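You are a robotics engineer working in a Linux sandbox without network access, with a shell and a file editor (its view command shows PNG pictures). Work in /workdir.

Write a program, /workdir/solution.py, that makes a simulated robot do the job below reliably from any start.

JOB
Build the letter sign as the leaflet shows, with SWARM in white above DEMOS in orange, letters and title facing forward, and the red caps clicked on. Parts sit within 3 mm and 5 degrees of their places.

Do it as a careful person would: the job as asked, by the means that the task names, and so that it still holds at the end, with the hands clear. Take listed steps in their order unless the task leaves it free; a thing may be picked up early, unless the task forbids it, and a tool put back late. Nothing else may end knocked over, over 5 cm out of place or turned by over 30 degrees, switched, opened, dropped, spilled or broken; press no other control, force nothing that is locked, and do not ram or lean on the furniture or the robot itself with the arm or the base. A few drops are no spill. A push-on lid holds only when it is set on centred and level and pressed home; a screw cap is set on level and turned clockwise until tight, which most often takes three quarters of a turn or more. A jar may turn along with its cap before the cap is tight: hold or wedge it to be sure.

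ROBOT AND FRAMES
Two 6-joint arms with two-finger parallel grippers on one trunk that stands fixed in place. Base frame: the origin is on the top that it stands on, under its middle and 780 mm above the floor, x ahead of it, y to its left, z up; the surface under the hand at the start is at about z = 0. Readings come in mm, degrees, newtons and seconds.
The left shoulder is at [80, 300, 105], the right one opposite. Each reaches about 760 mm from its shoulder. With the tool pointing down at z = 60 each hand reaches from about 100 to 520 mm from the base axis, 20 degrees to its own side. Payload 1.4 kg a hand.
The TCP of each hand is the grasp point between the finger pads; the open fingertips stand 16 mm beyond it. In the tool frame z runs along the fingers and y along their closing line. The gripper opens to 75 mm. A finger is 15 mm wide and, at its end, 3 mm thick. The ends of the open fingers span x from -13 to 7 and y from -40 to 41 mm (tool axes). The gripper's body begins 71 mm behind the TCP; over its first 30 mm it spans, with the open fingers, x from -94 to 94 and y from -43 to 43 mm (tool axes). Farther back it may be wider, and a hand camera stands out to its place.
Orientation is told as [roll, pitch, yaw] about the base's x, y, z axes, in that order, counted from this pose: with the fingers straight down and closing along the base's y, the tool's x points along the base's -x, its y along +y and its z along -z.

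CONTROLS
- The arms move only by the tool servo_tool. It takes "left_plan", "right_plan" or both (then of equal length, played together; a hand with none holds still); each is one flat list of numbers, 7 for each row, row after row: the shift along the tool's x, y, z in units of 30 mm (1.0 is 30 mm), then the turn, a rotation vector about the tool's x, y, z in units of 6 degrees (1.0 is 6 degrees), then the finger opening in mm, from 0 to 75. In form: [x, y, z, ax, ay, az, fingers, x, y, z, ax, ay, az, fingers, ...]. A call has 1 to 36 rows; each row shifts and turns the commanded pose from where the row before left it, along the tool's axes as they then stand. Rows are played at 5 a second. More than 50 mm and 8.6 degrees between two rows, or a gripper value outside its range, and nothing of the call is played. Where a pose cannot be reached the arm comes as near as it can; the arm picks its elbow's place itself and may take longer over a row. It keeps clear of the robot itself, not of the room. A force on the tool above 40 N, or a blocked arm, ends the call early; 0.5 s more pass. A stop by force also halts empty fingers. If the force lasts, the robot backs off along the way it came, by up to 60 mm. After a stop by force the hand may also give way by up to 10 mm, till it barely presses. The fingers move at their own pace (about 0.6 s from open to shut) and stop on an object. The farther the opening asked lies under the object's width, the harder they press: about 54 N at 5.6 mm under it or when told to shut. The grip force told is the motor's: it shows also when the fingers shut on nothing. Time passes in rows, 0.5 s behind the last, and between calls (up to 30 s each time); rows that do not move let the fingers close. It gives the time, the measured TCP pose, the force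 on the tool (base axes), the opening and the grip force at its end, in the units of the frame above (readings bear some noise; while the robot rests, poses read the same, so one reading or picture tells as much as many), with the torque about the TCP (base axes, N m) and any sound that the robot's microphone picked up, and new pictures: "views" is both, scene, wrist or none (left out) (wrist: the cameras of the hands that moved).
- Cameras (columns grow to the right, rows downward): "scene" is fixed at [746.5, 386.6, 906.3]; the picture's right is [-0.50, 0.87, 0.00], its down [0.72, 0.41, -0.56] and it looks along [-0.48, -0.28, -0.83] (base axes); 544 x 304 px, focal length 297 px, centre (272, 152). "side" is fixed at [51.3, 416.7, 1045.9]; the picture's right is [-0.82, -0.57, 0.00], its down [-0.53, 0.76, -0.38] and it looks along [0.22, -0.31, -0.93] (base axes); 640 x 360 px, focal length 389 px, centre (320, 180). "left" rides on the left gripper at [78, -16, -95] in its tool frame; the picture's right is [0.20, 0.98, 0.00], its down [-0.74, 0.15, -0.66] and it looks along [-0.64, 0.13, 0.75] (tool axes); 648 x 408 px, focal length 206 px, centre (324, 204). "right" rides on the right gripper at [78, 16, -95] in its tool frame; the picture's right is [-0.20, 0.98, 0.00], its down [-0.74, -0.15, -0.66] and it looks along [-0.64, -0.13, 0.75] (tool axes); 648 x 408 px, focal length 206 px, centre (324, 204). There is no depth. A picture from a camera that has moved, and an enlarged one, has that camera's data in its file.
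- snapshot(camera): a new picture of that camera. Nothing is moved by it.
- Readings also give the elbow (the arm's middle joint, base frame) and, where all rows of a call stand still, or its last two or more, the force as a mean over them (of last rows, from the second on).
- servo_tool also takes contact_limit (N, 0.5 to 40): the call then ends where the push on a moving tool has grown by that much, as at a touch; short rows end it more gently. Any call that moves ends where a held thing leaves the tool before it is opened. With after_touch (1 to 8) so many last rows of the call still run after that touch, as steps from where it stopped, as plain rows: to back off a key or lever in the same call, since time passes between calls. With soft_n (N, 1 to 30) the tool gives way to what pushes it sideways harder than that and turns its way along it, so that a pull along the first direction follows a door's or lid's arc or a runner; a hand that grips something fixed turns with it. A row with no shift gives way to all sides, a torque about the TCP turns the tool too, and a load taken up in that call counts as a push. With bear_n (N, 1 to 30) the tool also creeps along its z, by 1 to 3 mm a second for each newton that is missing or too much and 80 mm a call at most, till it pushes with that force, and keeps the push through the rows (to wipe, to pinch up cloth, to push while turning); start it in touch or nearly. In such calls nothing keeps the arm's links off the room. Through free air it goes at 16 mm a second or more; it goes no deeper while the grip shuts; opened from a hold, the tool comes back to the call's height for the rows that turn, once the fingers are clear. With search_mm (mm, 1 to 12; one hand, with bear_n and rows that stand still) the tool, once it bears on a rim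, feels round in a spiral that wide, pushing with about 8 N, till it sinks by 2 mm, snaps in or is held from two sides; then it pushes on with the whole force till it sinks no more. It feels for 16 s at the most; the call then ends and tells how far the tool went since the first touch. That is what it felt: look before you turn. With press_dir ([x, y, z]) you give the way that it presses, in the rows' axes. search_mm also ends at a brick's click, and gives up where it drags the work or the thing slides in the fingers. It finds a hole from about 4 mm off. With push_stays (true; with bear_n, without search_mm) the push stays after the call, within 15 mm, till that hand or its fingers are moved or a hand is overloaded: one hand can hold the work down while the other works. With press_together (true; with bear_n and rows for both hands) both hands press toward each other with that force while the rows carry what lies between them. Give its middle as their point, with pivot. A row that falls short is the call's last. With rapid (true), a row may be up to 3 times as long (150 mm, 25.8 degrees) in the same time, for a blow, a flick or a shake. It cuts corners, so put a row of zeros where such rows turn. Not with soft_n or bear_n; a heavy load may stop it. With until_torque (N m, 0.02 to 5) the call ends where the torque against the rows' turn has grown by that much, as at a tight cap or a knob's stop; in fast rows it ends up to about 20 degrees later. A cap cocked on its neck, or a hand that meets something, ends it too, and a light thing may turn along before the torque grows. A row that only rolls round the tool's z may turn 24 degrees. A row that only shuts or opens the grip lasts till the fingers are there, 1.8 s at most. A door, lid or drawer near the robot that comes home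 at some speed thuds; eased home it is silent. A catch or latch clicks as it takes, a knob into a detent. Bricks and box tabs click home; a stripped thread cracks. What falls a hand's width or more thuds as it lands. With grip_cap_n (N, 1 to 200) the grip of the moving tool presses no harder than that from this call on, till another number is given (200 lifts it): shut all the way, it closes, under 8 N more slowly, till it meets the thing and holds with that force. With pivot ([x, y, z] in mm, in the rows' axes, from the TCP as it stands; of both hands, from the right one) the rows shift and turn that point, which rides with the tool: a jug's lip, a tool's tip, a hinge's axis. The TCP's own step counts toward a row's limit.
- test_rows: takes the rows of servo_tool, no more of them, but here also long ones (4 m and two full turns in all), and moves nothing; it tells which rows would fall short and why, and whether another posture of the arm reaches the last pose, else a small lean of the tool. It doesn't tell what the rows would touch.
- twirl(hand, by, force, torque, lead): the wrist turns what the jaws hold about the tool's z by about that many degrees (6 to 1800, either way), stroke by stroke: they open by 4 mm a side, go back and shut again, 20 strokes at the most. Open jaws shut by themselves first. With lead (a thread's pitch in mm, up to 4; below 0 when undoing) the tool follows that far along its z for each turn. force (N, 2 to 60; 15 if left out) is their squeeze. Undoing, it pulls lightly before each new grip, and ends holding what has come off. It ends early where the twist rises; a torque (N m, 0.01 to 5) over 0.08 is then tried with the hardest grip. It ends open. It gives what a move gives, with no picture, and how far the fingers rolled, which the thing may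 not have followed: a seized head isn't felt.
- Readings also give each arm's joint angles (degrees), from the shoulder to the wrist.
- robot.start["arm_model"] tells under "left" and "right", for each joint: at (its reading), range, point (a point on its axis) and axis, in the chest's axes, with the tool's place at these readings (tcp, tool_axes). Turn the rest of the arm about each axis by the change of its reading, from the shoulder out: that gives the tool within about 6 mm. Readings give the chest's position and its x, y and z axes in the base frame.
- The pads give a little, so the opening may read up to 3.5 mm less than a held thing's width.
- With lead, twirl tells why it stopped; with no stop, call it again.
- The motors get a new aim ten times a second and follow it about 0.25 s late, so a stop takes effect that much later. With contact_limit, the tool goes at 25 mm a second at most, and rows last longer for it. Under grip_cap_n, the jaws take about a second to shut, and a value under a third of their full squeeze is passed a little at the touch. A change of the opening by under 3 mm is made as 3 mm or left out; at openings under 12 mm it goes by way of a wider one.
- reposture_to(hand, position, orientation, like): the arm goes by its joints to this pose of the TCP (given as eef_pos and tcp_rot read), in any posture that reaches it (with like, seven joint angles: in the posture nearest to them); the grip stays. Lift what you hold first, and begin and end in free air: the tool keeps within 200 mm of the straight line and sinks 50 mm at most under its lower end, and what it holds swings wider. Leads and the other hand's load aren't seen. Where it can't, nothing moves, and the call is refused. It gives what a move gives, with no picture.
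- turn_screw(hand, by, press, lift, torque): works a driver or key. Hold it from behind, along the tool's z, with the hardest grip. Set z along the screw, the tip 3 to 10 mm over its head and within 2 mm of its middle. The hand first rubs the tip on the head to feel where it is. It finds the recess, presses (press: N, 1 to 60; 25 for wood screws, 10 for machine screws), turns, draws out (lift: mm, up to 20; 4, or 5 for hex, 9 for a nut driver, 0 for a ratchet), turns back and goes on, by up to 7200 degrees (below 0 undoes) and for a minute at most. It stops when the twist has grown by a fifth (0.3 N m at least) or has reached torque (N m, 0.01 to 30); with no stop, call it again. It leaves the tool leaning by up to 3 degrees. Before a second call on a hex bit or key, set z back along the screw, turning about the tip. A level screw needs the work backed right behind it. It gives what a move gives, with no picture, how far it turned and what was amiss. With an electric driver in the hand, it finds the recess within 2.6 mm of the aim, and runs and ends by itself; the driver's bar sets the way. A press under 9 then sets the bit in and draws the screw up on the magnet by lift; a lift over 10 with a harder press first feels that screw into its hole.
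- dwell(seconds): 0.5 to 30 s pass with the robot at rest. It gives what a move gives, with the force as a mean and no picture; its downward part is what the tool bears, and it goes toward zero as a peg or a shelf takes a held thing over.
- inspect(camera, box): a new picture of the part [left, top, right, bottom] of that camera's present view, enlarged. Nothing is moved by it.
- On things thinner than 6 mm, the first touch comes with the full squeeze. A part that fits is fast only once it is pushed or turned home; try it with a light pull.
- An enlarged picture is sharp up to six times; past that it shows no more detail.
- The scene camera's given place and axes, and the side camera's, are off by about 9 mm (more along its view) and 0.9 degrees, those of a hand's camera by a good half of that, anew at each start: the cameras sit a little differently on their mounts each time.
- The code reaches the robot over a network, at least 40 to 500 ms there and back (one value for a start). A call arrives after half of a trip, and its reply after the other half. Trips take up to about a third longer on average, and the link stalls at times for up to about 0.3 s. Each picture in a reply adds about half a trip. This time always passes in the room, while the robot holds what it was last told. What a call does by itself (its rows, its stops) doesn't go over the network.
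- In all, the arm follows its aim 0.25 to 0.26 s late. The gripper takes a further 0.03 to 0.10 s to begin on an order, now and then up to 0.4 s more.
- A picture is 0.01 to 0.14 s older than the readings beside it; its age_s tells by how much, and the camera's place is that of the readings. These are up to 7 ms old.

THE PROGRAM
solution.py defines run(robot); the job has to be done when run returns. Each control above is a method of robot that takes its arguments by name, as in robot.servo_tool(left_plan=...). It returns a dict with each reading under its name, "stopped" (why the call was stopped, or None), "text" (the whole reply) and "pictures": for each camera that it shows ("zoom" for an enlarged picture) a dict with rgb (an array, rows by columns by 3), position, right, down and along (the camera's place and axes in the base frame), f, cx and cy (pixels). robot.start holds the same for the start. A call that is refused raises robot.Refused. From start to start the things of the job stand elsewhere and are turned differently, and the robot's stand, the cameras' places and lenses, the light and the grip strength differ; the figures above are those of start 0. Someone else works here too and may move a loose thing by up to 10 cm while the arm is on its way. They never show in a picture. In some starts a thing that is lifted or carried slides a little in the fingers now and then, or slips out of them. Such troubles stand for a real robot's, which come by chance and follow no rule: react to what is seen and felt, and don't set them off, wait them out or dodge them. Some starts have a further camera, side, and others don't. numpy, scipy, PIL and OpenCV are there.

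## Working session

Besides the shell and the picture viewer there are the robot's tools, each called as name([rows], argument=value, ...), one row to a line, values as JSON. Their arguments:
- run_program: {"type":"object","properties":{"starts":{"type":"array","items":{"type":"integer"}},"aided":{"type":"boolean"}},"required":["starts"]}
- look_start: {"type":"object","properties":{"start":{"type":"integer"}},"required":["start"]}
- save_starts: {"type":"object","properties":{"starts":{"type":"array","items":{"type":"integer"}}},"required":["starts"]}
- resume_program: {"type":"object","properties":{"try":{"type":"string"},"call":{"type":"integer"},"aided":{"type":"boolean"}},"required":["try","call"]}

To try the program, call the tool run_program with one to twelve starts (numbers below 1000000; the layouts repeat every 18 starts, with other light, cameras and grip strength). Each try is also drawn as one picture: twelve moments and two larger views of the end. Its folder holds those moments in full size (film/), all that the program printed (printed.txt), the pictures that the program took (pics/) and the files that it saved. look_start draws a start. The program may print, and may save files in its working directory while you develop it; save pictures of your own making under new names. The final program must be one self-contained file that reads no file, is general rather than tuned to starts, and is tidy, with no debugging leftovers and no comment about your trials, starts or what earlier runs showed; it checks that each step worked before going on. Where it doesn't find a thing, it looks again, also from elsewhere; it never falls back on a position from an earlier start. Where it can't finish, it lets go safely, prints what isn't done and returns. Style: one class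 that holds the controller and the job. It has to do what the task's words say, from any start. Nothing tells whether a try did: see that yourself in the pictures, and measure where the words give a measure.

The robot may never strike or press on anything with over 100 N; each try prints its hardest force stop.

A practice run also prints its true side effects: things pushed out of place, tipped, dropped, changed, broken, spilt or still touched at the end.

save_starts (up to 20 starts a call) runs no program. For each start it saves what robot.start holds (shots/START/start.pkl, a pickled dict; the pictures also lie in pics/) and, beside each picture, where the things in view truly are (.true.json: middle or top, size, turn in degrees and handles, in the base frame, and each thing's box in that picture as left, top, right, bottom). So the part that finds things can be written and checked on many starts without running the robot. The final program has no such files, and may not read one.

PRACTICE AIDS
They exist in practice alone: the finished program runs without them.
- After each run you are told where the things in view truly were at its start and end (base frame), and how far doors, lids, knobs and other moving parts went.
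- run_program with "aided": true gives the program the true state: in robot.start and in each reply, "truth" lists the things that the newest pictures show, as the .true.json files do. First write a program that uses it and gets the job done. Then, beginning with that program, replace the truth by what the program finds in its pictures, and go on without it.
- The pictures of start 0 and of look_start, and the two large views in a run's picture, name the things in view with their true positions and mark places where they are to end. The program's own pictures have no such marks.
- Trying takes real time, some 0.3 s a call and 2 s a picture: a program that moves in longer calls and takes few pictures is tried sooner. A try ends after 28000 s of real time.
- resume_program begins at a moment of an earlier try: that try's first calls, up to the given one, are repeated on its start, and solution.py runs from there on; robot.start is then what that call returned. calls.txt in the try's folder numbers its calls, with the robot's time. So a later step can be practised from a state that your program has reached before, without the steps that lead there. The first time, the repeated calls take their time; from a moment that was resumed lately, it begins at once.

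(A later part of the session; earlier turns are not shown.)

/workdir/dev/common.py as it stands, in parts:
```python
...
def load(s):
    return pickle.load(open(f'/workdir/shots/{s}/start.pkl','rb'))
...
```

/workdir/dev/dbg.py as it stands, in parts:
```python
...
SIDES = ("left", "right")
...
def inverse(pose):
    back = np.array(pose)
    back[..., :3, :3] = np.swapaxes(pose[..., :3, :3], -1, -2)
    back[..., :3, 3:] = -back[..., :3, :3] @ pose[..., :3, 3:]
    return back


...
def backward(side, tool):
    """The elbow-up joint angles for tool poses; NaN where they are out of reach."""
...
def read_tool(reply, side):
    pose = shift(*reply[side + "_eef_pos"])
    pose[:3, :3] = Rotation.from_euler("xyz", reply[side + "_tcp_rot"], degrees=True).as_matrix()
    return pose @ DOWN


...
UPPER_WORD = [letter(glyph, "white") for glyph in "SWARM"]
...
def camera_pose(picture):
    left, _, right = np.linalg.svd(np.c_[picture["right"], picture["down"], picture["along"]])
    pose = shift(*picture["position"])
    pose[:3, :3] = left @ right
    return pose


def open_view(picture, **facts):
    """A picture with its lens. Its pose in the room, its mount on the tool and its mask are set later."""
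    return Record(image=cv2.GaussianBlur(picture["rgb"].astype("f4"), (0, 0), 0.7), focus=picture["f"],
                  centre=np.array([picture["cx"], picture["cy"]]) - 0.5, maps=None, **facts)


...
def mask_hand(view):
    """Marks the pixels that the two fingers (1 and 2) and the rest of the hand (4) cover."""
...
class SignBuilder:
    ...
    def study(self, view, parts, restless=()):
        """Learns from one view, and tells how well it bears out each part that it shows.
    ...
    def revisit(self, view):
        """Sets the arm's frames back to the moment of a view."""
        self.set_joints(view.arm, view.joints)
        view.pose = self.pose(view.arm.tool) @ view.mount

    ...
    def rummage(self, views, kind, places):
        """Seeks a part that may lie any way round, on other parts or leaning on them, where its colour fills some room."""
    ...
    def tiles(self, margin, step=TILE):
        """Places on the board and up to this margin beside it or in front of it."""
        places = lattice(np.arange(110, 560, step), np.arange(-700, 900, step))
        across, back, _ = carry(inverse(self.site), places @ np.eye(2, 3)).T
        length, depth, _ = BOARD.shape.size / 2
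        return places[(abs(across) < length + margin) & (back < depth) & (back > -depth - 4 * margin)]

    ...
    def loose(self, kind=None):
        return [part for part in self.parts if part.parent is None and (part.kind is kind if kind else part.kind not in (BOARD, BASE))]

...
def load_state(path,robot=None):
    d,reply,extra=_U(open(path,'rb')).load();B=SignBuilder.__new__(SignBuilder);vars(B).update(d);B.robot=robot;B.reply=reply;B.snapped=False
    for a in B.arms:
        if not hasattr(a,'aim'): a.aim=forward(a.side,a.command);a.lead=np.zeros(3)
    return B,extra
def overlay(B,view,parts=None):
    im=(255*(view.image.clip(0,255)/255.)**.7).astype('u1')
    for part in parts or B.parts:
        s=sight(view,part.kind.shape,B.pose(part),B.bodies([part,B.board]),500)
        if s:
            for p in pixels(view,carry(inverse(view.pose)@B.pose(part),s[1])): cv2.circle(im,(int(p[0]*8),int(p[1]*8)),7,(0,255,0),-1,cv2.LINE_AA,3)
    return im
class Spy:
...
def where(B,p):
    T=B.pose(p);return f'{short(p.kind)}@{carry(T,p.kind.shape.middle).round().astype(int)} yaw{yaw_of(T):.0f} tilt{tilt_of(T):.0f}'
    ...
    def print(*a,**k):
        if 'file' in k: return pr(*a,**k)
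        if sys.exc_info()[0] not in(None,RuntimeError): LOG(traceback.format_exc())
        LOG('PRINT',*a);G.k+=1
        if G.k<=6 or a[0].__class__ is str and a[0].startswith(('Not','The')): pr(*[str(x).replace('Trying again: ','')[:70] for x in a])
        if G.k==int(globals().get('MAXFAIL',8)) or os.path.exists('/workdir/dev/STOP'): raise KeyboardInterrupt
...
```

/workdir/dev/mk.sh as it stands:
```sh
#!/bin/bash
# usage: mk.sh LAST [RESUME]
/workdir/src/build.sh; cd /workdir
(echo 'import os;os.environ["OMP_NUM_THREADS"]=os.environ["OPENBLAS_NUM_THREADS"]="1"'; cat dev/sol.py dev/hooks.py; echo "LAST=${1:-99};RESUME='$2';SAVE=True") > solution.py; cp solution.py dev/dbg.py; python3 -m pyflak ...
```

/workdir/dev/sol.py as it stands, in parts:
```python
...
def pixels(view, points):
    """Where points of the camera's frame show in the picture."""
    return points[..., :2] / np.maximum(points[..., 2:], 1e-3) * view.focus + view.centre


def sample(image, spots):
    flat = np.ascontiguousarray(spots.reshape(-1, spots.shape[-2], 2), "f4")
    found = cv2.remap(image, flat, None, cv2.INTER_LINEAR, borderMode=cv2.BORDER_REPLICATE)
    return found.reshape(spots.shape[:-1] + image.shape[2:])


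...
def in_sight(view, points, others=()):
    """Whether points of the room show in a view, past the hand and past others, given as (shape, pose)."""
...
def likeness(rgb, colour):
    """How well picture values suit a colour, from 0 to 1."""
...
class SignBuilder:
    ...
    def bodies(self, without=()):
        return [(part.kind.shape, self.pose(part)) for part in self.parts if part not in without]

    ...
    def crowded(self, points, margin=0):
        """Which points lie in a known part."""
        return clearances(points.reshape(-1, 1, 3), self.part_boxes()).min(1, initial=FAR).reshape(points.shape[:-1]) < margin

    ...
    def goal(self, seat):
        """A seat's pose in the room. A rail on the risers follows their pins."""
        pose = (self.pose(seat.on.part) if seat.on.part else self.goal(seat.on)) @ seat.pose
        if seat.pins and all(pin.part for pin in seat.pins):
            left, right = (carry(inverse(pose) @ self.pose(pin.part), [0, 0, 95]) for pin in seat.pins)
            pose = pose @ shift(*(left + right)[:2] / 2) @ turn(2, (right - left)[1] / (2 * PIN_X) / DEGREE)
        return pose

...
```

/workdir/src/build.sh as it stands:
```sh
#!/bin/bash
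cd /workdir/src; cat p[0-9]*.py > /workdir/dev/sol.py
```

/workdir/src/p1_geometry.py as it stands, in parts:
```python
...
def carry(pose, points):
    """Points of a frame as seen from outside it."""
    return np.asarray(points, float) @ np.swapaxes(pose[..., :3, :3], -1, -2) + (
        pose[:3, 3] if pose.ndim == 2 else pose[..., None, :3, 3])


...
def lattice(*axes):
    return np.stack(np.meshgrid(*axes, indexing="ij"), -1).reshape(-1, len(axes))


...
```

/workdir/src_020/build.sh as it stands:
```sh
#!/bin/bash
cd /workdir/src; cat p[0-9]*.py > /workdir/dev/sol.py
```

```bash
cd /workdir; cat src/p9*.py; cat dev/hooks.py; cat dev/ed.py dev/mo.py; ls dev
```

```text
    # ------------------------------------------------------------ the job

    def watch(self, arm, points, restless, wide=False):
        """Looks at these points, and tells how well each part in view is borne out. wide: look all round first."""
        supports = self.study(self.look(arm), [part for part in self.parts if part is not arm.holds], restless) if wide else {}
        for part, support in self.study(self.look(arm, points), self.parts, restless).items():
            supports[part] = max(support, supports.get(part, 0))
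        return supports

    def miss(self, arm, tool, away, points):
        """How far these points of the tool lie beside their line to the given pose."""
        errors = carry(self.pose(arm.tool), points) - carry(tool, points)
        return np.linalg.norm(errors - np.outer(errors @ away, away), axis=1).max()

    def grip_doubt(self, part, mm, degrees):
        """The doubt about a held part that may have moved by this much along the pads."""
        onto = adjoint(inverse(part.step @ part.error))
        return onto @ doubts([mm, 0.3, mm], [0.6, degrees, 0.4]) @ onto.T

    def pick(self, grasp):
        arm, part = grasp.arm, grasp.part
        arm.opening = min(grasp.width + 2 * FINGER_GAP, WIDE_OPEN)
        tool = self.pose(part) @ grasp.pose
        self.mishaps.append((arm, tool))
        hover = self.way_out(arm, tool, -tool[:3, 2], 12)
        self.travel(arm, self.joints_for(arm, tool @ shift(z=-hover)))
        self.doubt[part.slot, part.slot] += self.sliding_doubt(part, 0.7)
        for i, back in enumerate((hover - 5, hover - 8, hover - 9, 0)):
            pose = self.pose(part)
            points = carry(pose, part.kind.shape.corners.clip(-40, 100) if part.kind is not RAIL else RAIL.shape.corners)
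            if self.watch(arm, points, [(part, np.eye(4), self.sliding_doubt(part, 4))], i == 0).get(part, 0) < 0.35:
                self.mishaps.pop()
                part.sure = False
                raise RuntimeError(f"the {part.kind.name} is not where it was")
            tool = self.pose(part) @ grasp.pose
            if back == 0 or self.miss(arm, tool, tool[:3, 2], [[0, 0, 16]]) < 1.8:
                break
            self.glide(arm, tool @ shift(z=-back))
        for near in (2.2, 2.2, 4):
            self.glide(arm, tool)
            if np.linalg.norm((self.pose(arm.tool) - tool)[:3, 3]) < near:
                break
        else:
            part.sure = False
            raise RuntimeError(f"the fingers met something beside the {part.kind.name}")
        if not -4.5 < self.set_fingers(arm, 0) - grasp.width < 3:
            self.set_fingers(arm, grasp.width + 2 * FINGER_GAP)
            part.sure = False
            raise RuntimeError(f"the {part.kind.name} was not gripped")
        self.mishaps.pop()
        offset = to_twist(inverse(self.pose(arm.tool)) @ tool) * [1, 0, 1, 0, 1, 0]
        pose = self.pose(arm.tool) @ from_twist(offset) @ inverse(grasp.pose)
        self.settle(part, arm.tool, pose, 0)
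        self.doubt[part.slot, part.slot] = self.grip_doubt(part, 0.8, 1.2)
        arm.holds, arm.width = part, grasp.width
        self.withdraw(arm, 8)

    def watch_load(self, arm, points, others=(), wide=False):
        """Like watch; the held part may have slid down between the fingers, or been pushed round in them."""
        part = arm.holds
        down = -self.pose(part)[2, :3]
        for slides, mm, degrees in (((3, 6.5, 10, 14), 1.2, 2.5), ((0, 10), 5, 12)):
            slack = self.grip_doubt(part, mm, degrees)
            supports = self.watch(arm, points, [(part, shift(*down * slide), slack) for slide in slides] + list(others), wide)
            if supports.get(part, 0) > (0.5 if part.kind.colour == "red" else 0.38):
                break
        return supports

    def tool_for(self, arm, place):
        pose = self.goal(place.seat) @ place.local if place.seat else place.pose
        return pose @ inverse(arm.holds.step @ arm.holds.error)

    def let_go(self, arm, parent, pose, doubt, gap):
        part = arm.holds
        self.relax(arm)
        arm.holds = None
        self.settle(part, parent, pose, doubt)
        self.set_fingers(arm, arm.width + 2 * gap)
        self.withdraw(arm, 15)

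    def put_down(self, arm, place):
        """Puts the held part down on the way to its seat."""
        part, tool = arm.holds, self.tool_for(arm, place)
        self.mishaps.append((arm, tool))
        self.travel(arm, self.joints_for(arm, shift(z=self.way_out(arm, tool, UP, 12)) @ tool))
        self.watch_load(arm, carry(self.pose(part), part.kind.shape.corners), wide=True)
        for height in (4, -2, -6, -10)[:4 if self.has_slid(part) else 2]:
            self.glide(arm, shift(z=height) @ self.tool_for(arm, place))
            error = (self.pose(part) - place.pose)[:3, 3]
            if error[2] > height + 3:
                break
        if error[2] > 8 and len(self.mishaps) < 4:
            raise RuntimeError(f"something is under the {part.kind.name}")
        self.mishaps.pop()
        pose, part.sure = shift(*error[:2]) @ place.rest, abs(error[2]) < 4 and not self.has_slid(part)
        self.let_go(arm, None, pose, self.resting_doubt(part.kind, pose, 2), FINGER_GAP)

    def line_up(self, arm, place):
        """Brings the held part over its seat, just above the rim."""
        part, seat, base = arm.holds, place.seat, self.seats[0].part
        rim = seat.depth - place.local[2, 3]
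        self.doubt[base.slot, base.slot] += doubts([0.6, 0.6, 0.3], [0.1, 0.1, 0.15])
        for i, gap in enumerate((8, 4.5, 3, 5, 3, None)):
            corners = part.kind.shape.corners
            points = np.vstack([carry(self.pose(part), corners), carry(self.goal(seat) @ shift(z=seat.depth), corners[::2] * 1.3)])
            supports = self.watch_load(arm, points, [(base, np.eye(4), doubts([3, 3, 1], [0.5, 0.3, 1]))] * (i == 0), i == 0)
            if supports.get(part, 0) < 0.33:
                raise RuntimeError(f"the {part.kind.name} is not seen well in the hand")
            if self.has_slid(part):
                raise RuntimeError(f"the {part.kind.name} has slid in the fingers")
            if i == 0 and max(supports.get(other.part, 0) for other in self.seats) < 0.35:
                base.sure = False
                raise RuntimeError("the sign is not where it was")
            tool, up = self.tool_for(arm, place), self.goal(seat)[:3, 2]
            feet = carry(part.step @ part.error, corners[::2])
            if gap is None or (i > 1 and self.miss(arm, tool, up, feet) < 0.9):
                return tool, up, rim
            self.glide(arm, shift(*up * (rim + gap)) @ tool)

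    def height_over(self, arm, tool, up):
        """How far the held part's highest corner is above where it would be with the tool at this pose."""
        feet = carry(arm.holds.step @ arm.holds.error, arm.holds.kind.shape.corners[::2])
        return ((carry(self.pose(arm.tool), feet) - carry(tool, feet)) @ up).max()

    def feel_in(self, arm, tool, up):
        """Bears on the seat's rim and feels round till the held part sinks in. Gives the tool's pose over the place found."""
        self.relax(arm)
        self.servo(arm, [0] * 6 + [arm.opening], bear_n=10, search_mm=4, press_dir=(-up @ tool[:3, :3]).tolist())
        aside = (self.pose(arm.tool) - tool)[:3, 3]
        return shift(*aside - up * (aside @ up)) @ tool

    def press_home(self, arm, tool, up):
        """Presses a cap on, harder each time, till it snaps. The command allows for how the joints give way."""
        joints = self.joints_for(arm, tool)
        for newtons in (7, 16, 24, 31, 38):
            if self.snapped or abs(self.height_over(arm, tool, up)) > 4.5 or self.force(arm) > 30:
                break
            self.play(arm, np.linspace(arm.command, joints + self.yielding(arm, -newtons), 5)[1:])
        self.play(arm, np.linspace(arm.command, joints, 5)[1:])
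        if self.snapped or abs(self.height_over(arm, tool, up)) > 4.5:
            return self.snapped
        self.glide(arm, shift(*up * 7) @ self.pose(arm.tool))
        return self.height_over(arm, tool, up) < 2

    def enter(self, arm, tool, up, rim):
        """Lowers the held part into its seat, and tells whether it went home."""
        self.snapped = False
        for height in ([rim - 9] if rim > 14 else []) + [-1.5]:
            limit = max(height, 0) + min(3.5, rim / 2)
            self.glide(arm, shift(*up * height) @ tool, 4)
            if self.height_over(arm, tool, up) > limit and arm.holds.kind is not RAIL:
                tool = self.feel_in(arm, tool, up)
            if self.height_over(arm, tool, up) > limit and not self.snapped:
                return False
        return arm.holds.kind is not CAP or self.press_home(arm, tool, up)

    def insert(self, arm, place):
        """Puts the held part into its seat, lets go and checks it."""
        part, seat, tool = arm.holds, place.seat, self.tool_for(arm, place)
        self.mishaps.append((arm, tool))
        up = self.goal(seat)[:3, 2]
        self.travel(arm, self.joints_for(arm, shift(*up * self.way_out(arm, tool, up, seat.depth - place.local[2, 3] + 12)) @ tool))
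        for _ in range(3):
            tool, up, rim = self.line_up(arm, place)
            if self.enter(arm, tool, up, rim):
                break
            self.glide(arm, shift(*up * (rim + 14)) @ tool)
            self.doubt[part.slot, part.slot] += self.grip_doubt(part, 1, 1.5)
        else:
            raise RuntimeError(f"the {seat.name} does not go in")
        self.mishaps.pop()
        self.let_go(arm, seat.on.part, self.goal(seat), doubts([0.5, 0.5, 0.2], [0.3, 15 / part.kind.shape.radius, 30 / part.kind.shape.radius]), RELEASE_GAP)
        seat.part = part
        self.verify(seat, arm)

    def verify(self, seat, arm):
        """Looks at a part in its seat, if need be from other sides too."""
        points, views = carry(self.pose(seat.part), seat.kind.shape.corners), []
        others = self.tour(self.arms, points.mean(0)[None], None, 3, 0.3)
        for arm in itertools.chain([arm], (view.arm for view in others)):
            self.study(self.look(arm), self.parts)
            views.append(self.look(arm, points))
            if self.study(views[-1], self.parts).get(seat.part, 0) > 0.48:
                return
        if not self.sits_right(seat, views):
            raise RuntimeError(f"the {seat.name} does not sit right")

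    def sits_right(self, seat, views, twins=()):
        """Whether these views show a part in its seat, rather than beside it, on its rim or as one of these twins.
        If they don't, the part counts as loose again."""
        part, kind, pose = seat.part, seat.kind, self.pose(seat.part)
        guesses = [(pose, 0.5)] + [(pose @ twin, 0.5) for twin in twins] + [(shift(z=seat.depth * i / 2) @ pose, 3) for i in range(3)]
        finds = [judge(views, kind, guess, doubts(mm, mm * 100 / kind.shape.radius), self.bodies([part, self.board]))
                 for guess, mm in guesses]
        found = max(finds, key=lambda find: find.merit + (find is finds[0]) * (8 + abs(find.merit) / 4))
        seen = found.score > 0.33 or found.merit > 0
        if seen and np.linalg.norm(carry(found.pose, kind.shape.corners) - carry(pose, kind.shape.corners), axis=1).max() < 3:
            return True
        seat.part = None
        self.settle(part, None, found.pose, doubts(1, 100 / kind.shape.radius))
        if not seen:
            self.lose(part)
        return False

    def review(self):
        """Checks that the letters and the title of the finished sign are still in their seats, facing forward."""
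        seats = [seat for seat in self.seats if seat.part and seat.kind.face == 1]
        for seat, album in zip(seats, self.close_ups([seat.part for seat in seats])):
            if album and not self.sits_right(seat, album, seat.kind.twins[1:3 - len(seat.kind.alike)]):
                print(f"The {seat.name} has to be put in again.")

    def loaded(self):
        return next((arm for arm in self.arms if arm.holds), None)

    def advance(self):
        """Takes the next step toward filling the present seat."""
        self.note(self.reply)
        unsure, loaded = [part for part in self.loose() if not part.sure], self.loaded()
        if not self.seats[0].part.sure:
            self.find_sign()
        elif loaded:
            place = self.choose_place(loaded)
            (self.insert if place.seat else self.put_down)(loaded, place)
        elif unsure:
            self.confirm(unsure)
        elif self.lost:
            kind, near = self.lost.pop()
            if kind in self.missing(kind.colour):
                self.search(kind, near)
        elif not self.loose(self.seat.kind):
            self.search(self.seat.kind)
        else:
            self.pick(self.next_grasp())

    def attempt(self, step):
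        """Takes a step, and tells whether it worked. After one that did not, the hand first draws back."""
        try:
            if self.troubled:
                self.troubled, self.floor = False, 0
                self.withdraw(self.busy)
            step()
        except (RuntimeError, ValueError, self.robot.Refused) as error:
            print(f"Trying again: {error}")
            self.troubled = True
        return not self.troubled

    def fill(self, seat):
        self.seat, self.mishaps, troubles = seat, [], 0
        for _ in range(40):
            troubles += not self.attempt(self.advance)
            if seat.part or troubles > 10:
                break
        return bool(seat.part)

    def rest(self):
        """Puts down what the hand still holds, and parks the arm."""
        self.seat = None
        if loaded := self.loaded():
            self.put_down(loaded, self.choose_place(loaded))
        self.travel(self.busy, parked(self.busy.side))

    def build(self):
        surveyed = any(self.attempt(self.survey) for _ in range(3))
        for _ in range(3 * surveyed):
            if not all(self.fill(seat) for seat in self.seats if not seat.part):
                break
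            if self.attempt(self.review) and all(seat.part for seat in self.seats):
                break
        any(self.attempt(self.rest) for _ in range(4))
        undone = [seat.name for seat in self.seats if not seat.part]
        print("Not done: " + ", ".join(undone) if undone else "The sign is built.")


def run(robot):
    SignBuilder(robot).build()


# ======================= development hooks
import sys, pickle, time, traceback, os
cv2.setNumThreads(1)
np.set_printoptions(precision=2,suppress=True,linewidth=200)
KINDS={k.name:k for k in KIT+[BOARD]}
class _P(pickle.Pickler):
    def persistent_id(self,o):
        if o is Record: return 'Record'
        if isinstance(o,Record) and hasattr(o,'twins'): return o.name
class _U(pickle.Unpickler):
    def persistent_load(self,k): return Record if k=='Record' else KINDS[k]
def dump_state(B,path,extra=None):
    d={k:v for k,v in vars(B).items() if k not in('robot','reply','survey')}
    _P(open(path,'wb')).dump((d,{k:v for k,v in B.reply.items() if k!='pictures'},extra))
def load_state(path,robot=None):
    d,reply,extra=_U(open(path,'rb')).load();B=SignBuilder.__new__(SignBuilder);vars(B).update(d);B.robot=robot;B.reply=reply;B.snapped=False
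    for a in B.arms:
        if not hasattr(a,'aim'): a.aim=forward(a.side,a.command);a.lead=np.zeros(3)
    return B,extra
def overlay(B,view,parts=None):
    im=(255*(view.image.clip(0,255)/255.)**.7).astype('u1')
    for part in parts or B.parts:
        s=sight(view,part.kind.shape,B.pose(part),B.bodies([part,B.board]),500)
        if s:
            for p in pixels(view,carry(inverse(view.pose)@B.pose(part),s[1])): cv2.circle(im,(int(p[0]*8),int(p[1]*8)),7,(0,255,0),-1,cv2.LINE_AA,3)
    return im
class Spy:
    def __init__(s,r): s.r=r;s.n=0;s.pics=0;s.start=r.start;s.Refused=r.Refused
    def __getattr__(s,k):
        f=getattr(s.r,k)
        def g(**a):
            s.n+=1;r=f(**a);s.pics+=len(r.get('pictures') or {})
            if k=='inspect': G.cam=camera_pose(r['pictures']['zoom']);return r
            if a.get('search_mm'): LOG('  SEARCHED',r[[k for k in a if k.endswith('_plan')][0][:-5]+'_force'],[l[:260] for l in r['text'].split('\n') if not l.startswith(('right_','chest','left_','truth','time'))])
            if r.get('heard'): LOG('  HEARD',r['heard'])
            if r.get('stopped'): LOG('  STOPPED',r['stopped'][:200])
            if r['time']>globals().get('MAXTIME',1400): raise KeyboardInterrupt
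            if globals().get('VERBOSE'): LOG('  RAW',[l for l in r['text'].split('\n') if not l.startswith(('right_','chest','left_joint','left_elbow','truth'))])
            if r.get('truth'): TRUTH.update({(t['name'],):t for t in r['truth'] if isinstance(t,dict)})
            return r
        return g
TRUTH={};G=Record(watch=None,B=None,f=None,k=0)
def LOG(*a):
    if G.f: print(f"[{G.B.robot.n} {G.B.reply.get('time',0):.0f}s]",*a,file=G.f,flush=True)
def short(k): return k.name.replace('white ','w').replace('orange ','o')
def where(B,p):
    T=B.pose(p);return f'{short(p.kind)}@{carry(T,p.kind.shape.middle).round().astype(int)} yaw{yaw_of(T):.0f} tilt{tilt_of(T):.0f}'
def hook(name):
    def deco(h):
        f=getattr(SignBuilder,name);setattr(SignBuilder,name,lambda B,*a,**k:h(B,lambda:f(B,*a,**k),*a,**k))
    return deco
@hook('look')
def _(B,f,arm,points=None):
    v=f();v.no=B.robot.pics;print(v.no,arm.side,v.opening,*arm.joints,file=open('views.txt','a'));m=G.cam[:3,3]-carry(read_tool(B.reply,arm.side),[77.85,16.15 if arm.side=='right' else -16.15,-94.9]);d=np.linalg.norm(m-vars(G).setdefault(arm.side,m))
    return v
@hook('study')
def _(B,f,view,parts,restless=()):
    if not restless and not G.watch: return f()
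    p=G.watch or restless[0][0];before=inverse(B.pose(view.arm.tool))@B.pose(p);t0=B.pose(view.arm.tool);r=f();after=inverse(B.pose(view.arm.tool))@B.pose(p)
    tw=to_twist(inverse(before)@after);tw[3:]/=DEGREE;tt=to_twist(inverse(t0)@B.pose(view.arm.tool));tt[3:]/=DEGREE
    LOG(f' see#{view.no} f{view.focus:.0f}',short(p.kind),f'{r.get(p,-1):.2f} d',tw.round(1),'tool',tt.round(1),' '.join(f'{short(q.kind)}{100*s:.0f}' for q,s in r.items() if q is not p))
    if SAVE: cv2.imwrite(f'o{view.no:03d}.jpg',overlay(B,view,list(r) or [p])[...,::-1],[1,85])
    return r
@hook('glide')
def _(B,f,arm,tool,step=7):
    a=B.pose(arm.tool);f();b=B.pose(arm.tool);e=to_twist(inverse(tool)@b)
    LOG(' glide',(tool-a)[:3,3].round(1),'err',(b-tool)[:3,3].round(1),(e[3:]/DEGREE).round(1),'q',(arm.joints-B.joints_for(arm,tool)).round(1),'F',B.reply[arm.side+'_force'],'lead',arm.lead.round(1))
@hook('travel')
def _(B,f,arm,goal):
    f();LOG(' travel',arm.side,np.round(goal).astype(int),B.pose(arm.tool)[:3,3].round().astype(int),'err',(arm.joints-goal).round(1))
@hook('rejoin')
def _(B,f,arm,j): LOG(' REJOIN',(arm.command-arm.joints).round(1) if arm.command is not None else '');f()
@hook('set_fingers')
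def _(B,f,arm,o):
    r=f();LOG(' fingers',o,'->',r,B.reply[arm.side+'_finger_force']);return r
@hook('next_grasp')
def _(B,f):
    g=f();T=B.pose(g.part)@g.pose;LOG('GRASP',B.seat.name,where(B,g.part),g.arm.side,f'cost {g.cost:.1f} w{g.width} lean {180-tilt_of(T):.0f} at',g.pose[:3,3].round());return g
@hook('choose_place')
def _(B,f,arm):
    p=f();LOG('PLACE',p.seat.name if p.seat else 'stage',p.pose[:3,3].round(),f'tilt {tilt_of(p.pose):.0f} lean {180-tilt_of(B.tool_for(arm,p)):.0f}');return p
@hook('search')
def _(B,f,kind,near=None): LOG('SEARCH',kind.name,near);f()
@hook('miss')
def _(B,f,*a):
    r=f();LOG(f' miss {r:.2f}');return r
@hook('height_over')
def _(B,f,*a):
    r=f();LOG(f' height {r:.2f}');return r
@hook('feel_in')
def _(B,f,arm,tool,up):
    r=f();LOG(' FELT aside',(r-tool)[:3,3].round(1),'z',round((B.pose(arm.tool)-tool)[2,3],1),'F',B.reply[arm.side+'_force']);return r
@hook('press_home')
def _(B,f,arm,tool,up):
    r=f();LOG(' pressed',r,(B.pose(arm.tool)-tool)[:3,3].round(1));return r
@hook('verify')
def _(B,f,seat,arm):
    p=G.watch=seat.part
    try: f()
    finally:
        G.watch=None;tw=to_twist(inverse(B.goal(seat))@B.pose(p));tw[3:]/=DEGREE;LOG('VERIFY',seat.name,tw.round(1),'ok' if seat.part else 'BAD')
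@hook('sits_right')
def _(B,f,seat,views,twins=()):
    J=[];global judge;j=judge
    def judge(*x):
        J.append(j(*x));return J[-1]
    try: r=f()
    finally: judge=j
    LOG('SITS',seat.name,r,[v.no for v in views],' '.join(f'{x.merit:.0f}/{x.score:.2f}' for x in J));return r
@hook('identify')
def _(B,f,part,views,least):
    a=where(B,part);J=[];global judge;j=judge
    def judge(*x):
        J.append(j(*x));return J[-1]
    try: f()
    finally: judge=j
    J.sort(key=lambda x:-x.merit)
    LOG('IDENT',a,'->',where(B,part) if part in B.parts else 'DROPPED',[v.no for v in views][:3],' '.join(f'{short(x.kind)} {x.merit:.0f}/{x.score:.2f}' for x in J[:3]))
    if SAVE and len(views)<4 and part in B.parts:
        for v in views: cv2.imwrite(f'o{v.no:03d}.jpg',overlay(B,v,[part])[...,::-1],[1,85])
@hook('find_small_parts')
def _(B,f,views):
    f();LOG('FOUND',len(B.parts),'missing',[k.name for c in COLOURS for k in B.missing(c)],f'cpu {time.process_time():.0f}')
@hook('fill')
def _(B,f,seat):
    i=B.seats.index(seat)
    dump_state(B,f'state{i}.pkl');LOG('SEAT',i,seat.name,f'cpu {time.process_time():.0f}')
    if i>LAST: return False
    return f()
def run(robot):
    spy=Spy(robot);G.f=open('log.txt','w');global print;pr=print
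    def print(*a,**k):
        if 'file' in k: return pr(*a,**k)
        if sys.exc_info()[0] not in(None,RuntimeError): LOG(traceback.format_exc())
        LOG('PRINT',*a);G.k+=1
        if G.k<=6 or a[0].__class__ is str and a[0].startswith(('Not','The')): pr(*[str(x).replace('Trying again: ','')[:70] for x in a])
        if G.k==int(globals().get('MAXFAIL',8)) or os.path.exists('/workdir/dev/STOP'): raise KeyboardInterrupt
    if RESUME:
        B,_=load_state(RESUME,spy);B.survey=lambda:None;G.B=B;B.note(robot.start)
    else: G.B=B=SignBuilder(spy)
    try: B.build()
    except KeyboardInterrupt: LOG('ABORT')
    except Exception: LOG(traceback.format_exc());print(traceback.format_exc()[-100:])
    LOG('END',f'cpu {time.process_time():.0f}')
import os;os.chdir('/workdir/src')
def sub(f,a,b,n=1):
    s=open(f).read();assert a in s,(f,a);open(f,'w').write(s.replace(a,b) if n==0 else s.replace(a,b,n))
def cut(f,a,b,new):
    s=open(f).read();i=s.index(a);j=s.index(b,i) if b else len(s);open(f,'w').write(s[:i]+new+s[j:])
P1,P2,P3,P4,P5,P6,P7,P8,P9=sorted(f for f in os.listdir('.') if f[0]=='p' and f.endswith('.py'));H='/workdir/dev/hooks.py'
import sys,cv2,numpy as np,glob
# mo.py rundir cols scale names...
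d=glob.glob(f'/workdir/runs/{sys.argv[1]}*')[0];cols=int(sys.argv[2]);sc=float(sys.argv[3]);ims=[]
for n in sys.argv[4:]:
    im=cv2.imread(f'{d}/o{int(n):03d}.jpg') if n.isdigit() else cv2.imread(glob.glob(f'{d}/{n}')[0])
    if im is None: im=np.zeros((408,648,3),'u1')
    im=cv2.resize(im,(int(648*sc),int(408*sc)),interpolation=cv2.INTER_AREA);cv2.putText(im,n[-14:],(4,14),0,.5,(0,0,255),1);ims.append(im)
while len(ims)%cols: ims.append(ims[0]*0)
cv2.imwrite('/workdir/v/a.png',np.vstack([np.hstack(ims[i:i+cols]) for i in range(0,len(ims),cols)]))
a1.py
a2.py
a3.py
c1.pkl
c1.py
c1.txt
c2.pkl
c2.py
c3.py
c4.py
c5.py
common.py
dbg.py
e1.py
e2.py
e3.py
e4.py
e5.py
e6.py
e7.py
ed.py
f1.py
f2.py
f3.py
f4.pkl
f4.py
g1.py
hooks.py
kin0.py
l1.py
ld.py
lib0.py
m1.py
mk.sh
mo.py
mont.py
off.py
par.sh
plot.py
q.py
s1.pkl
s1.py
s2.pkl
s2.py
s3.py
s4.py
shapes0.py
shapes1.py
sol.py
st.py
st2.py
t1.py
t10.py
t11.py
t12.py
t13.py
t2.py
t3.py
t4.py
t5.py
t6.py
t7.py
t8.py
t9.py
v1.py
vis0.py
x1.py
x1a.py
x1b.py
x1c.py
x2.py
```

```bash
cd /workdir; ls runs/021_start1; grep -n "SEARCH\|IDENT\|PRINT\|travel\|SITS" runs/021_start1/log.txt | tail -50 | cut -c1-200; ls runs/021_start1/pics | head -5; cat dev/t13.py | head -40
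```

```text
calls.txt
film
film.png
log.txt
o001.jpg
o002.jpg
o003.jpg
o004.jpg
o005.jpg
o006.jpg
o007.jpg
o008.jpg
o009.jpg
o010.jpg
o011.jpg
o012.jpg
o013.jpg
o014.jpg
o015.jpg
o016.jpg
o017.jpg
o018.jpg
o019.jpg
o020.jpg
o021.jpg
o022.jpg
o023.jpg
o024.jpg
o025.jpg
o026.jpg
o027.jpg
o028.jpg
o030.jpg
o031.jpg
o033.jpg
o034.jpg
o036.jpg
o037.jpg
o048.jpg
o050.jpg
pics
printed.txt
solution.py
state10.pkl
state8.pkl
state9.pkl
256:[358 1005s]  travel left [  2  -9  23  -9 -10  -4] [230 274 133] err [-0.2  0.3  0.2 -0.2 -0.2  0.3]
257:[360 1010s]  travel left [-65  34 -23 -36   7 -68] [ 332 -133  120] err [ 0.2 -0.1 -0.3 -0.   0.1  0.1]
258:[362 1015s]  travel left [-97 -26  49 -25  35 -97] [165 119 114] err [ 0.1  0.6 -0.2  0.1 -0.   0.3]
259:[364 1017s]  travel left [ -51  -16   30  -18   25 -104] [283 188 154] err [ 0.   0.   0.2 -0.1 -0.1 -0.2]
260:[366 1021s]  travel left [  11   -2   20  -10   13 -103] [280 424 126] err [-0.1 -0.4  0.6 -0.  -0.2  0.5]
261:[368 1023s]  travel left [ -5  24  -9  -9  15 -80] [416 354 125] err [ 0.  -0.2 -0.   0.3 -0.1 -0.3]
262:[370 1027s]  travel left [-65  44 -52 -11  -5  31] [ 233 -155  153] err [ 0.3  0.5 -1.6  0.5 -0.1 -0.1]
263:[372 1030s]  travel left [-58  43 -46 -12  31  63] [357 -92 141] err [-0.1 -0.1 -0.3 -0.2  0.2 -0.2]
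264:[374 1034s]  travel left [ -9  29 -16 -11  10  97] [456 218 103] err [ 0.2 -0.4  0.6 -0.2 -0.2 -0.4]
265:[376 1036s]  travel left [-23  -7  19 -19  -6 100] [296 130 152] err [-0.2 -0.3  0.3 -0.3 -0.1  0.2]
266:[378 1040s]  travel left [ 35  36 -28  -9 -16  78] [457 475 127] err [ 0.2 -0.1  0.5 -0.3 -0.  -0. ]
267:[380 1046s]  travel left [ 97 -23  57 -22 -36  76] [174 431  93] err [ 0.2 -0.3 -0.1  0.2  0.1 -0.1]
268:[382 1049s]  travel left [ 55  -2  33 -34 -32 108] [318 459 111] err [ 0.3 -0.3  0.7 -0.2 -0.2 -0.3]
269:[384 1054s]  travel left [-30  -9  28 -13   1  40] [198 182 112] err [ 0.2  0.1  0.   0.1 -0.  -0.1]
270:[386 1057s]  travel left [-55  22 -13 -20 -14  26] [226 -47 147] err [ 0.1 -0.2  0.2 -0.   0.   0.2]
271:[388 1059s]  travel left [-49  45 -49 -18 -27   0] [ 326 -121  154] err [ 0.   0.3 -0.7  0.7  0.2  0.3]
272:[390 1062s]  travel left [-28  22  -9 -35   4  38] [433  77 123] err [ 0.   0.2 -0.3  0.1 -0.  -0.5]
273:[392 1065s]  travel left [-11 -18  33 -14  -7  -8] [198 253 116] err [ 0.1  0.2 -0.3  0.1 -0.1  0. ]
274:[394 1069s]  travel left [ 26   8   0 -21   0  29] [360 425 155] err [ 0.1 -0.3  0.5 -0.2  0.1 -0.3]
275:[396 1073s]  travel left [-47  39 -35 -19  -4  81] [354 -97 130] err [ 0.2  0.1 -0.2  0.6 -0.2 -0.1]
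276:[398 1075s]  travel left [-69  13  -3 -26  16 102] [212 -86 152] err [ 0.4  0.3 -0.6  0.1 -0.4 -0.5]
277:[400 1079s]  travel left [  1   8  -3 -15  18 101] [420 317 171] err [-0.1 -0.  -0.  -0.   0.2  0.3]
278:[402 1082s]  travel left [ 61  26  -8 -10 -14  75] [301 568 104] err [ 0.1 -0.   0.3 -0.2  0.2  0.1]
279:[403 1082s] PRINT Trying again: no white S is in sight
280:[403 1082s] SEARCH white S None
281:[404 1088s]  travel left [ 64  -8  45 -12 -31  58] [219 357 106] err [ 0.3 -0.3  0.1 -0.7 -0.   0. ]
282:[406 1093s]  travel left [  2  -9  23  -9 -10  -4] [230 274 133] err [-0.3  0.3  0.2  0.   0.   0.4]
283:[408 1099s]  travel left [-65  34 -23 -36   7 -68] [ 331 -135  120] err [-0.   0.3 -0.9  0.3  0.1  0.2]
284:[410 1102s]  travel left [-97 -26  49 -25  35 -97] [165 120 114] err [ 0.1 -0.1  0.3 -0.2  0.1 -0.4]
285:[412 1105s]  travel left [ -51  -16   30  -18   25 -104] [283 188 155] err [-0.1  0.   0.   0.1 -0.   0.5]
286:[414 1108s]  travel left [  11   -2   20  -10   13 -103] [281 424 128] err [ 0.  -0.3  0.1  0.2 -0.2  0.2]
287:[416 1111s]  travel left [ -5  24  -9  -9  15 -80] [418 354 123] err [-0.   0.3 -0.2  0.2 -0.1  0.1]
288:[418 1115s]  travel left [-65  44 -52 -11  -5  31] [ 231 -154  152] err [ 0.  -0.4  0.1 -0.4  0.1 -0.4]
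289:[420 1118s]  travel left [-58  43 -46 -12  31  63] [358 -92 141] err [ 0.  -0.1 -0.2 -0.3  0.  -0.1]
290:[422 1122s]  travel left [ -9  29 -16 -11  10  97] [456 218 102] err [ 0.1 -0.3  0.7 -0.3 -0.  -0.3]
291:[424 1124s]  travel left [-23  -7  19 -19  -6 100] [297 132 153] err [ 0.2 -0.2  0.2 -0.2 -0.2 -0.3]
292:[426 1128s]  travel left [ 35  36 -28  -9 -16  78] [458 475 127] err [ 0.1  0.2  0.2 -0.3 -0.  -0.2]
293:[428 1134s]  travel left [ 97 -23  57 -22 -36  76] [175 431  92] err [-0.1 -0.3 -0.   0.   0.3  0.4]
294:[430 1137s]  travel left [ 55  -2  33 -34 -32 108] [319 459 110] err [ 0.1 -0.3  0.7 -0.3 -0.  -0.1]
295:[432 1142s]  travel left [-30  -9  28 -13   1  40] [199 182 111] err [ 0.1  0.2 -0.1  0.   0.1  0.1]
296:[434 1145s]  travel left [-55  22 -13 -20 -14  26] [226 -48 147] err [ 0.1 -0.2  0.2 -0.2 -0.1  0.1]
297:[436 1147s]  travel left [-49  45 -49 -18 -27   0] [ 326 -120  153] err [ 0.1 -0.2  0.3  0.2  0.1  0.2]
298:[438 1150s]  travel left [-28  22  -9 -35   4  38] [434  77 122] err [ 0.1  0.3 -0.4  0.   0.  -0.3]
299:[440 1154s]  travel left [-11 -18  33 -14  -7  -8] [198 254 116] err [ 0.6 -0.  -0.1  0.1 -0.3 -0.5]
300:[442 1157s]  travel left [ 26   8   0 -21   0  29] [363 424 155] err [-0.2 -0.   0.2 -0.4  0.  -0.1]
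301:[444 1161s]  travel left [-47  39 -35 -19  -4  81] [352 -98 128] err [-0.1 -0.2  0.7 -0.   0.  -0. ]
302:[446 1164s]  travel left [-69  13  -3 -26  16 102] [212 -87 152] err [ 0.4  0.1 -0.2 -0.5 -0.3 -0.6]
303:[448 1167s]  travel left [  1   8  -3 -15  18 101] [421 318 172] err [ 0.1 -0.1  0.  -0.2  0.2  0.2]
304:[450 1170s]  travel left [ 61  26  -8 -10 -14  75] [301 569 105] err [ 0.2  0.2 -0.   0.1 -0.  -0.1]
305:[451 1170s] PRINT Trying again: no white S is in sight
377_zoom.json
377_zoom.png
379_zoom.json
379_zoom.png
380_zoom.json
from dbg import *
import json,glob
for s,ns in ((4,(37,41,72)),(8,(39,52,63)),(7,(31,62)),(1,(43,63,70)),(3,(41,62)),(9,(35,52,65)),(0,(34,56,81)),(2,(38,64,73))):
    d=f'/workdir/runs/020_start{s}/';B,_=load_state(d+'state1.pkl');t=B.loose(TITLE)[0];P=B.pose(t)
    fs=sorted(glob.glob(d+'pics/*zoom*.png'));out=[]
    if len(fs)>900 or s==2: continue
    for n in ns:
        j=json.load(open(fs[n-1][:-4]+'.json'));j['rgb']=cv2.imread(fs[n-1])[...,::-1];best=[]
        for arm in B.arms:
            told=arm.lens.mount;q=backward(arm.side,camera_pose(j)@inverse(told))
            if np.isnan(q).any(): continue
            v=open_view(j,arm=arm,joints=q,mount=arm.lens.mount,opening=75);mask_hand(v);B.revisit(v)
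            f=judge([v],TITLE,P,doubts(5,1),B.bodies([t,B.board]));best.append((f.score,v,f.pose))
        sc,v,p=max(best,key=lambda x:x[0]);row=[]
        for tw in TITLE.twins:
            pts=carry(p@tw,TITLE_PRINT);g=np.log(sample(v.image,pixels(v,carry(inverse(v.pose),pts))).sum(2)+20)
            l=legibility(v,p@tw,B.bodies([t,B.board]));row.append(f'{np.percentile(abs(g[:,2:]-g[:,:-2]),65):.3f}' if l else '-')
        out.append(f'{sc:.2f}:'+'/'.join(row))
    print(s,out)
```

```bash
cd /workdir/dev; grep -n "SEARCH\|IDENT\|PRINT\|SITS\|VERIFY" ../runs/021_start1/log.txt | tail -12 | cut -c1-200; cat > t14.py <<'E'
from dbg import *
import json,glob
d='/workdir/runs/021_start1/';B,_=load_state(d+'state10.pkl')
st=pickle.load(open('/workdir/shots/1/start.pkl','rb'))
told={s:inverse(read_tool(st,s))@camera_pose(st['pictures'][s]) for s in SIDES}
S=B.loose(UPPER_WORD[0])[0];B.parts.remove(S)
fs=sorted(glob.glob(d+'pics/*zoom*.png'));print(len(fs))
views=[]
for n in range(38,48):
    j=json.load(open(fs[n-1][:-4]+'.json'));j['rgb']=cv2.imread(fs[n-1])[...,::-1]
    if j['f']>260: continue
    arm=B.arms[0];q=backward('left',camera_pose(j)@inverse(told['left']))
    v=open_view(j,arm=arm,joints=q,mount=arm.lens.mount,opening=75);v.image*=arm.gains;mask_hand(v);B.revisit(v);v.no=n
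    r=B.study(v,B.parts);print(n,q.round(),round(np.mean(list(r.values())),2));views.append(v)
places=B.tiles(60);places=places[np.linalg.norm(places-[290,300],axis=1)<140]
for k in (4,len(views)):
    t=time.time();f=B.rummage(views[:k],UPPER_WORD[0],places);print(k,[where(B,p) for p in f],time.time()-t)
    if f:
        for v in views[:4]: cv2.imwrite(d+f'o{v.no+500:03d}.jpg',overlay(B,v,f)[...,::-1])
        B.parts.remove(f[0])
E
./mk.sh 99; python3 t14.py
```

```text
149:[162 644s] SEARCH white S None
174:[210 735s] PRINT Trying again: no white S is in sight
175:[210 735s] SEARCH white S None
200:[258 818s] PRINT Trying again: no white S is in sight
201:[258 818s] SEARCH white S None
227:[307 907s] PRINT Trying again: no white S is in sight
228:[307 907s] SEARCH white S None
253:[355 994s] PRINT Trying again: no white S is in sight
254:[355 994s] SEARCH white S None
279:[403 1082s] PRINT Trying again: no white S is in sight
280:[403 1082s] SEARCH white S None
305:[451 1170s] PRINT Trying again: no white S is in sight
219
39 [ 64.  -8.  45. -12. -32.  58.] 0.45
40 [ 42.  29.   3. -12. -45.  45.] 0.57
41 [-24. -40.  36. -29.  12.  42.] 0.51
42 [-11.  15.   6. -21.  24. 109.] 0.4
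43 [ 54. -22.  47. -16. -26.  68.] 0.57
44 [ 55.  -1.  33. -34. -32. 107.] 0.45
45 [ 96. -22.  57. -23. -37.  77.] 0.57
46 [ -2. -38.  35.  -8. -14.  -0.] 0.34
47 [-18.  -6.  15. -13.  -0.  49.] 0.58
4 [] 3.153308629989624
9 ['wS@[371 321  26] yaw83 tilt151'] 3.0764224529266357
```

```bash
cd /workdir/dev; python3 mo.py 021_start1 2 1 539 540 541 542
```

```text
(no output)
```

View /workdir/v/a.png

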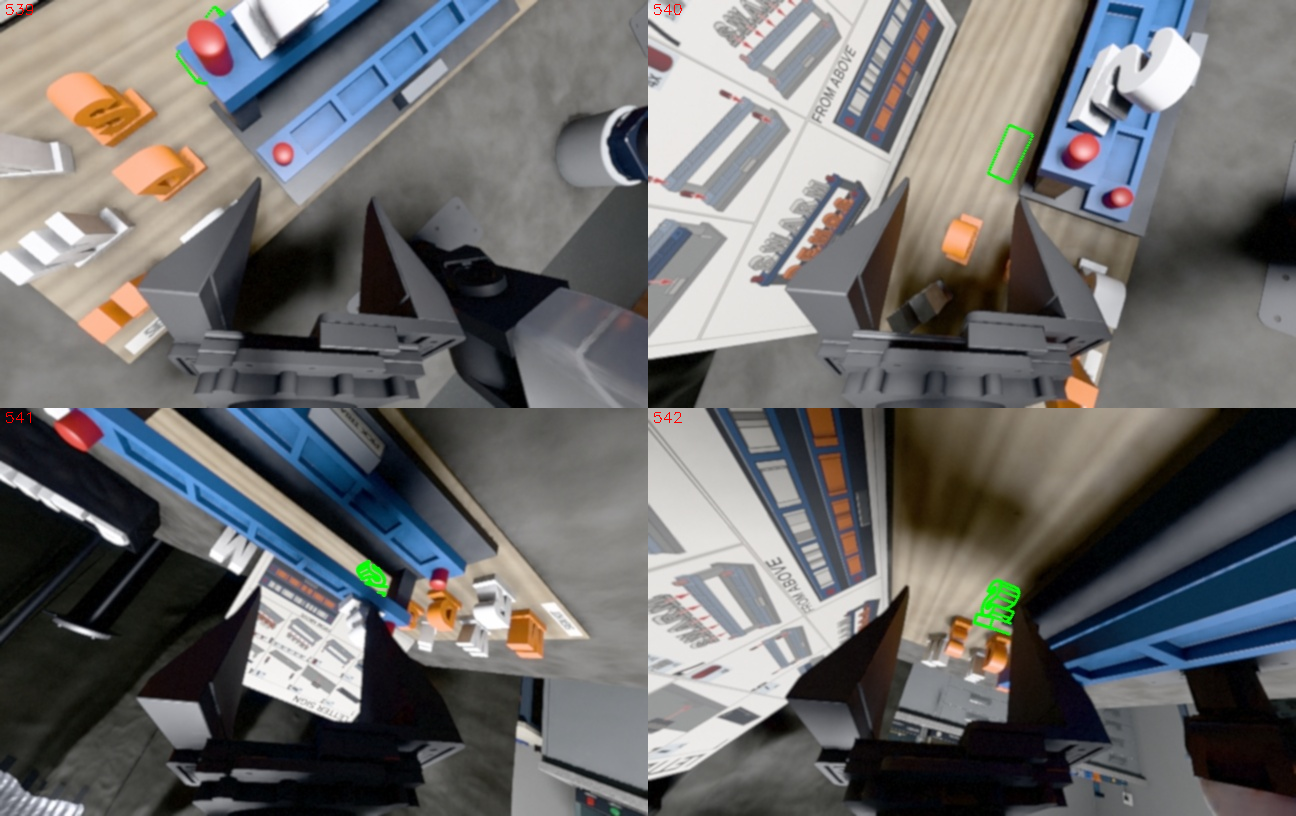

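```bash
cd /workdir/dev; cat > t15.py <<'E'
exec(open('t14.py').read().split('for k in (4')[0])
kind=UPPER_WORD[0];others=B.bodies([B.board])
for k in (2,4,9):
  for mode in (0,1):
    cells = places[:, None] @ np.eye(2, 3) + lattice(*[[-11, -4, 4, 11]] * 2, np.arange(8, 140, 7));cells=cells.reshape(-1,3)
    cells=cells[~B.crowded(cells,2)];count=0.7;col=0
    for view in views[:k]:
        shown=in_sight(view,cells,others);spots=pixels(view,carry(inverse(view.pose),cells));rgb=sample(view.image,spots[:,None][:32000])[:,0]
        l=likeness(rgb,'white')*(1-mode*likeness(rgb,'wood'))
        count=count+shown;col=col+shown*l
    w=col/count;c=cells[w>0.5];w=w[w>0.5];out=[]
    for _ in range(5):
        if not len(c): break
        nb=cKDTree(c).query_ball_point(c,22);s=np.array([(w[i]-.4).sum() for i in nb]);p=c[s.argmax()];near=np.linalg.norm(c-p,axis=1)<38
        out.append(f'{c[near].mean(0).round().astype(int)}:{s.max():.0f}');c,w=c[~near],w[~near]
    print(k,mode,*out)
print(B.goal(B.seats[10])[:3,3])
E
python3 t15.py | tail -7
```

```text
2 0 [382 364  62]:19 [317 293 121]:15 [406 341  23]:15 [370 377  21]:12 [238 208  65]:10
2 1 [317 293 121]:15 [238 208  65]:10 [245 338  44]:6 [236 244 107]:4 [284 264  94]:3
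4 0 [389 324 117]:26 [396 336  26]:25 [315 289 122]:20 [400 293  44]:17 [404 270 123]:16
4 1 [315 289 122]:20 [401 250 131]:8 [357 221 131]:7 [250 414  78]:6 [313 169 126]:6
9 0 [401 331  32]:34 [387 325 115]:30 [367 375  27]:27 [376 376 104]:27 [400 277  50]:25
9 1 [259 303  62]:13 [244 412  54]:10 [409 239 130]:7 [356 210 130]:5 [362 267 130]:5
[323.44 296.02  90.1 ]
```

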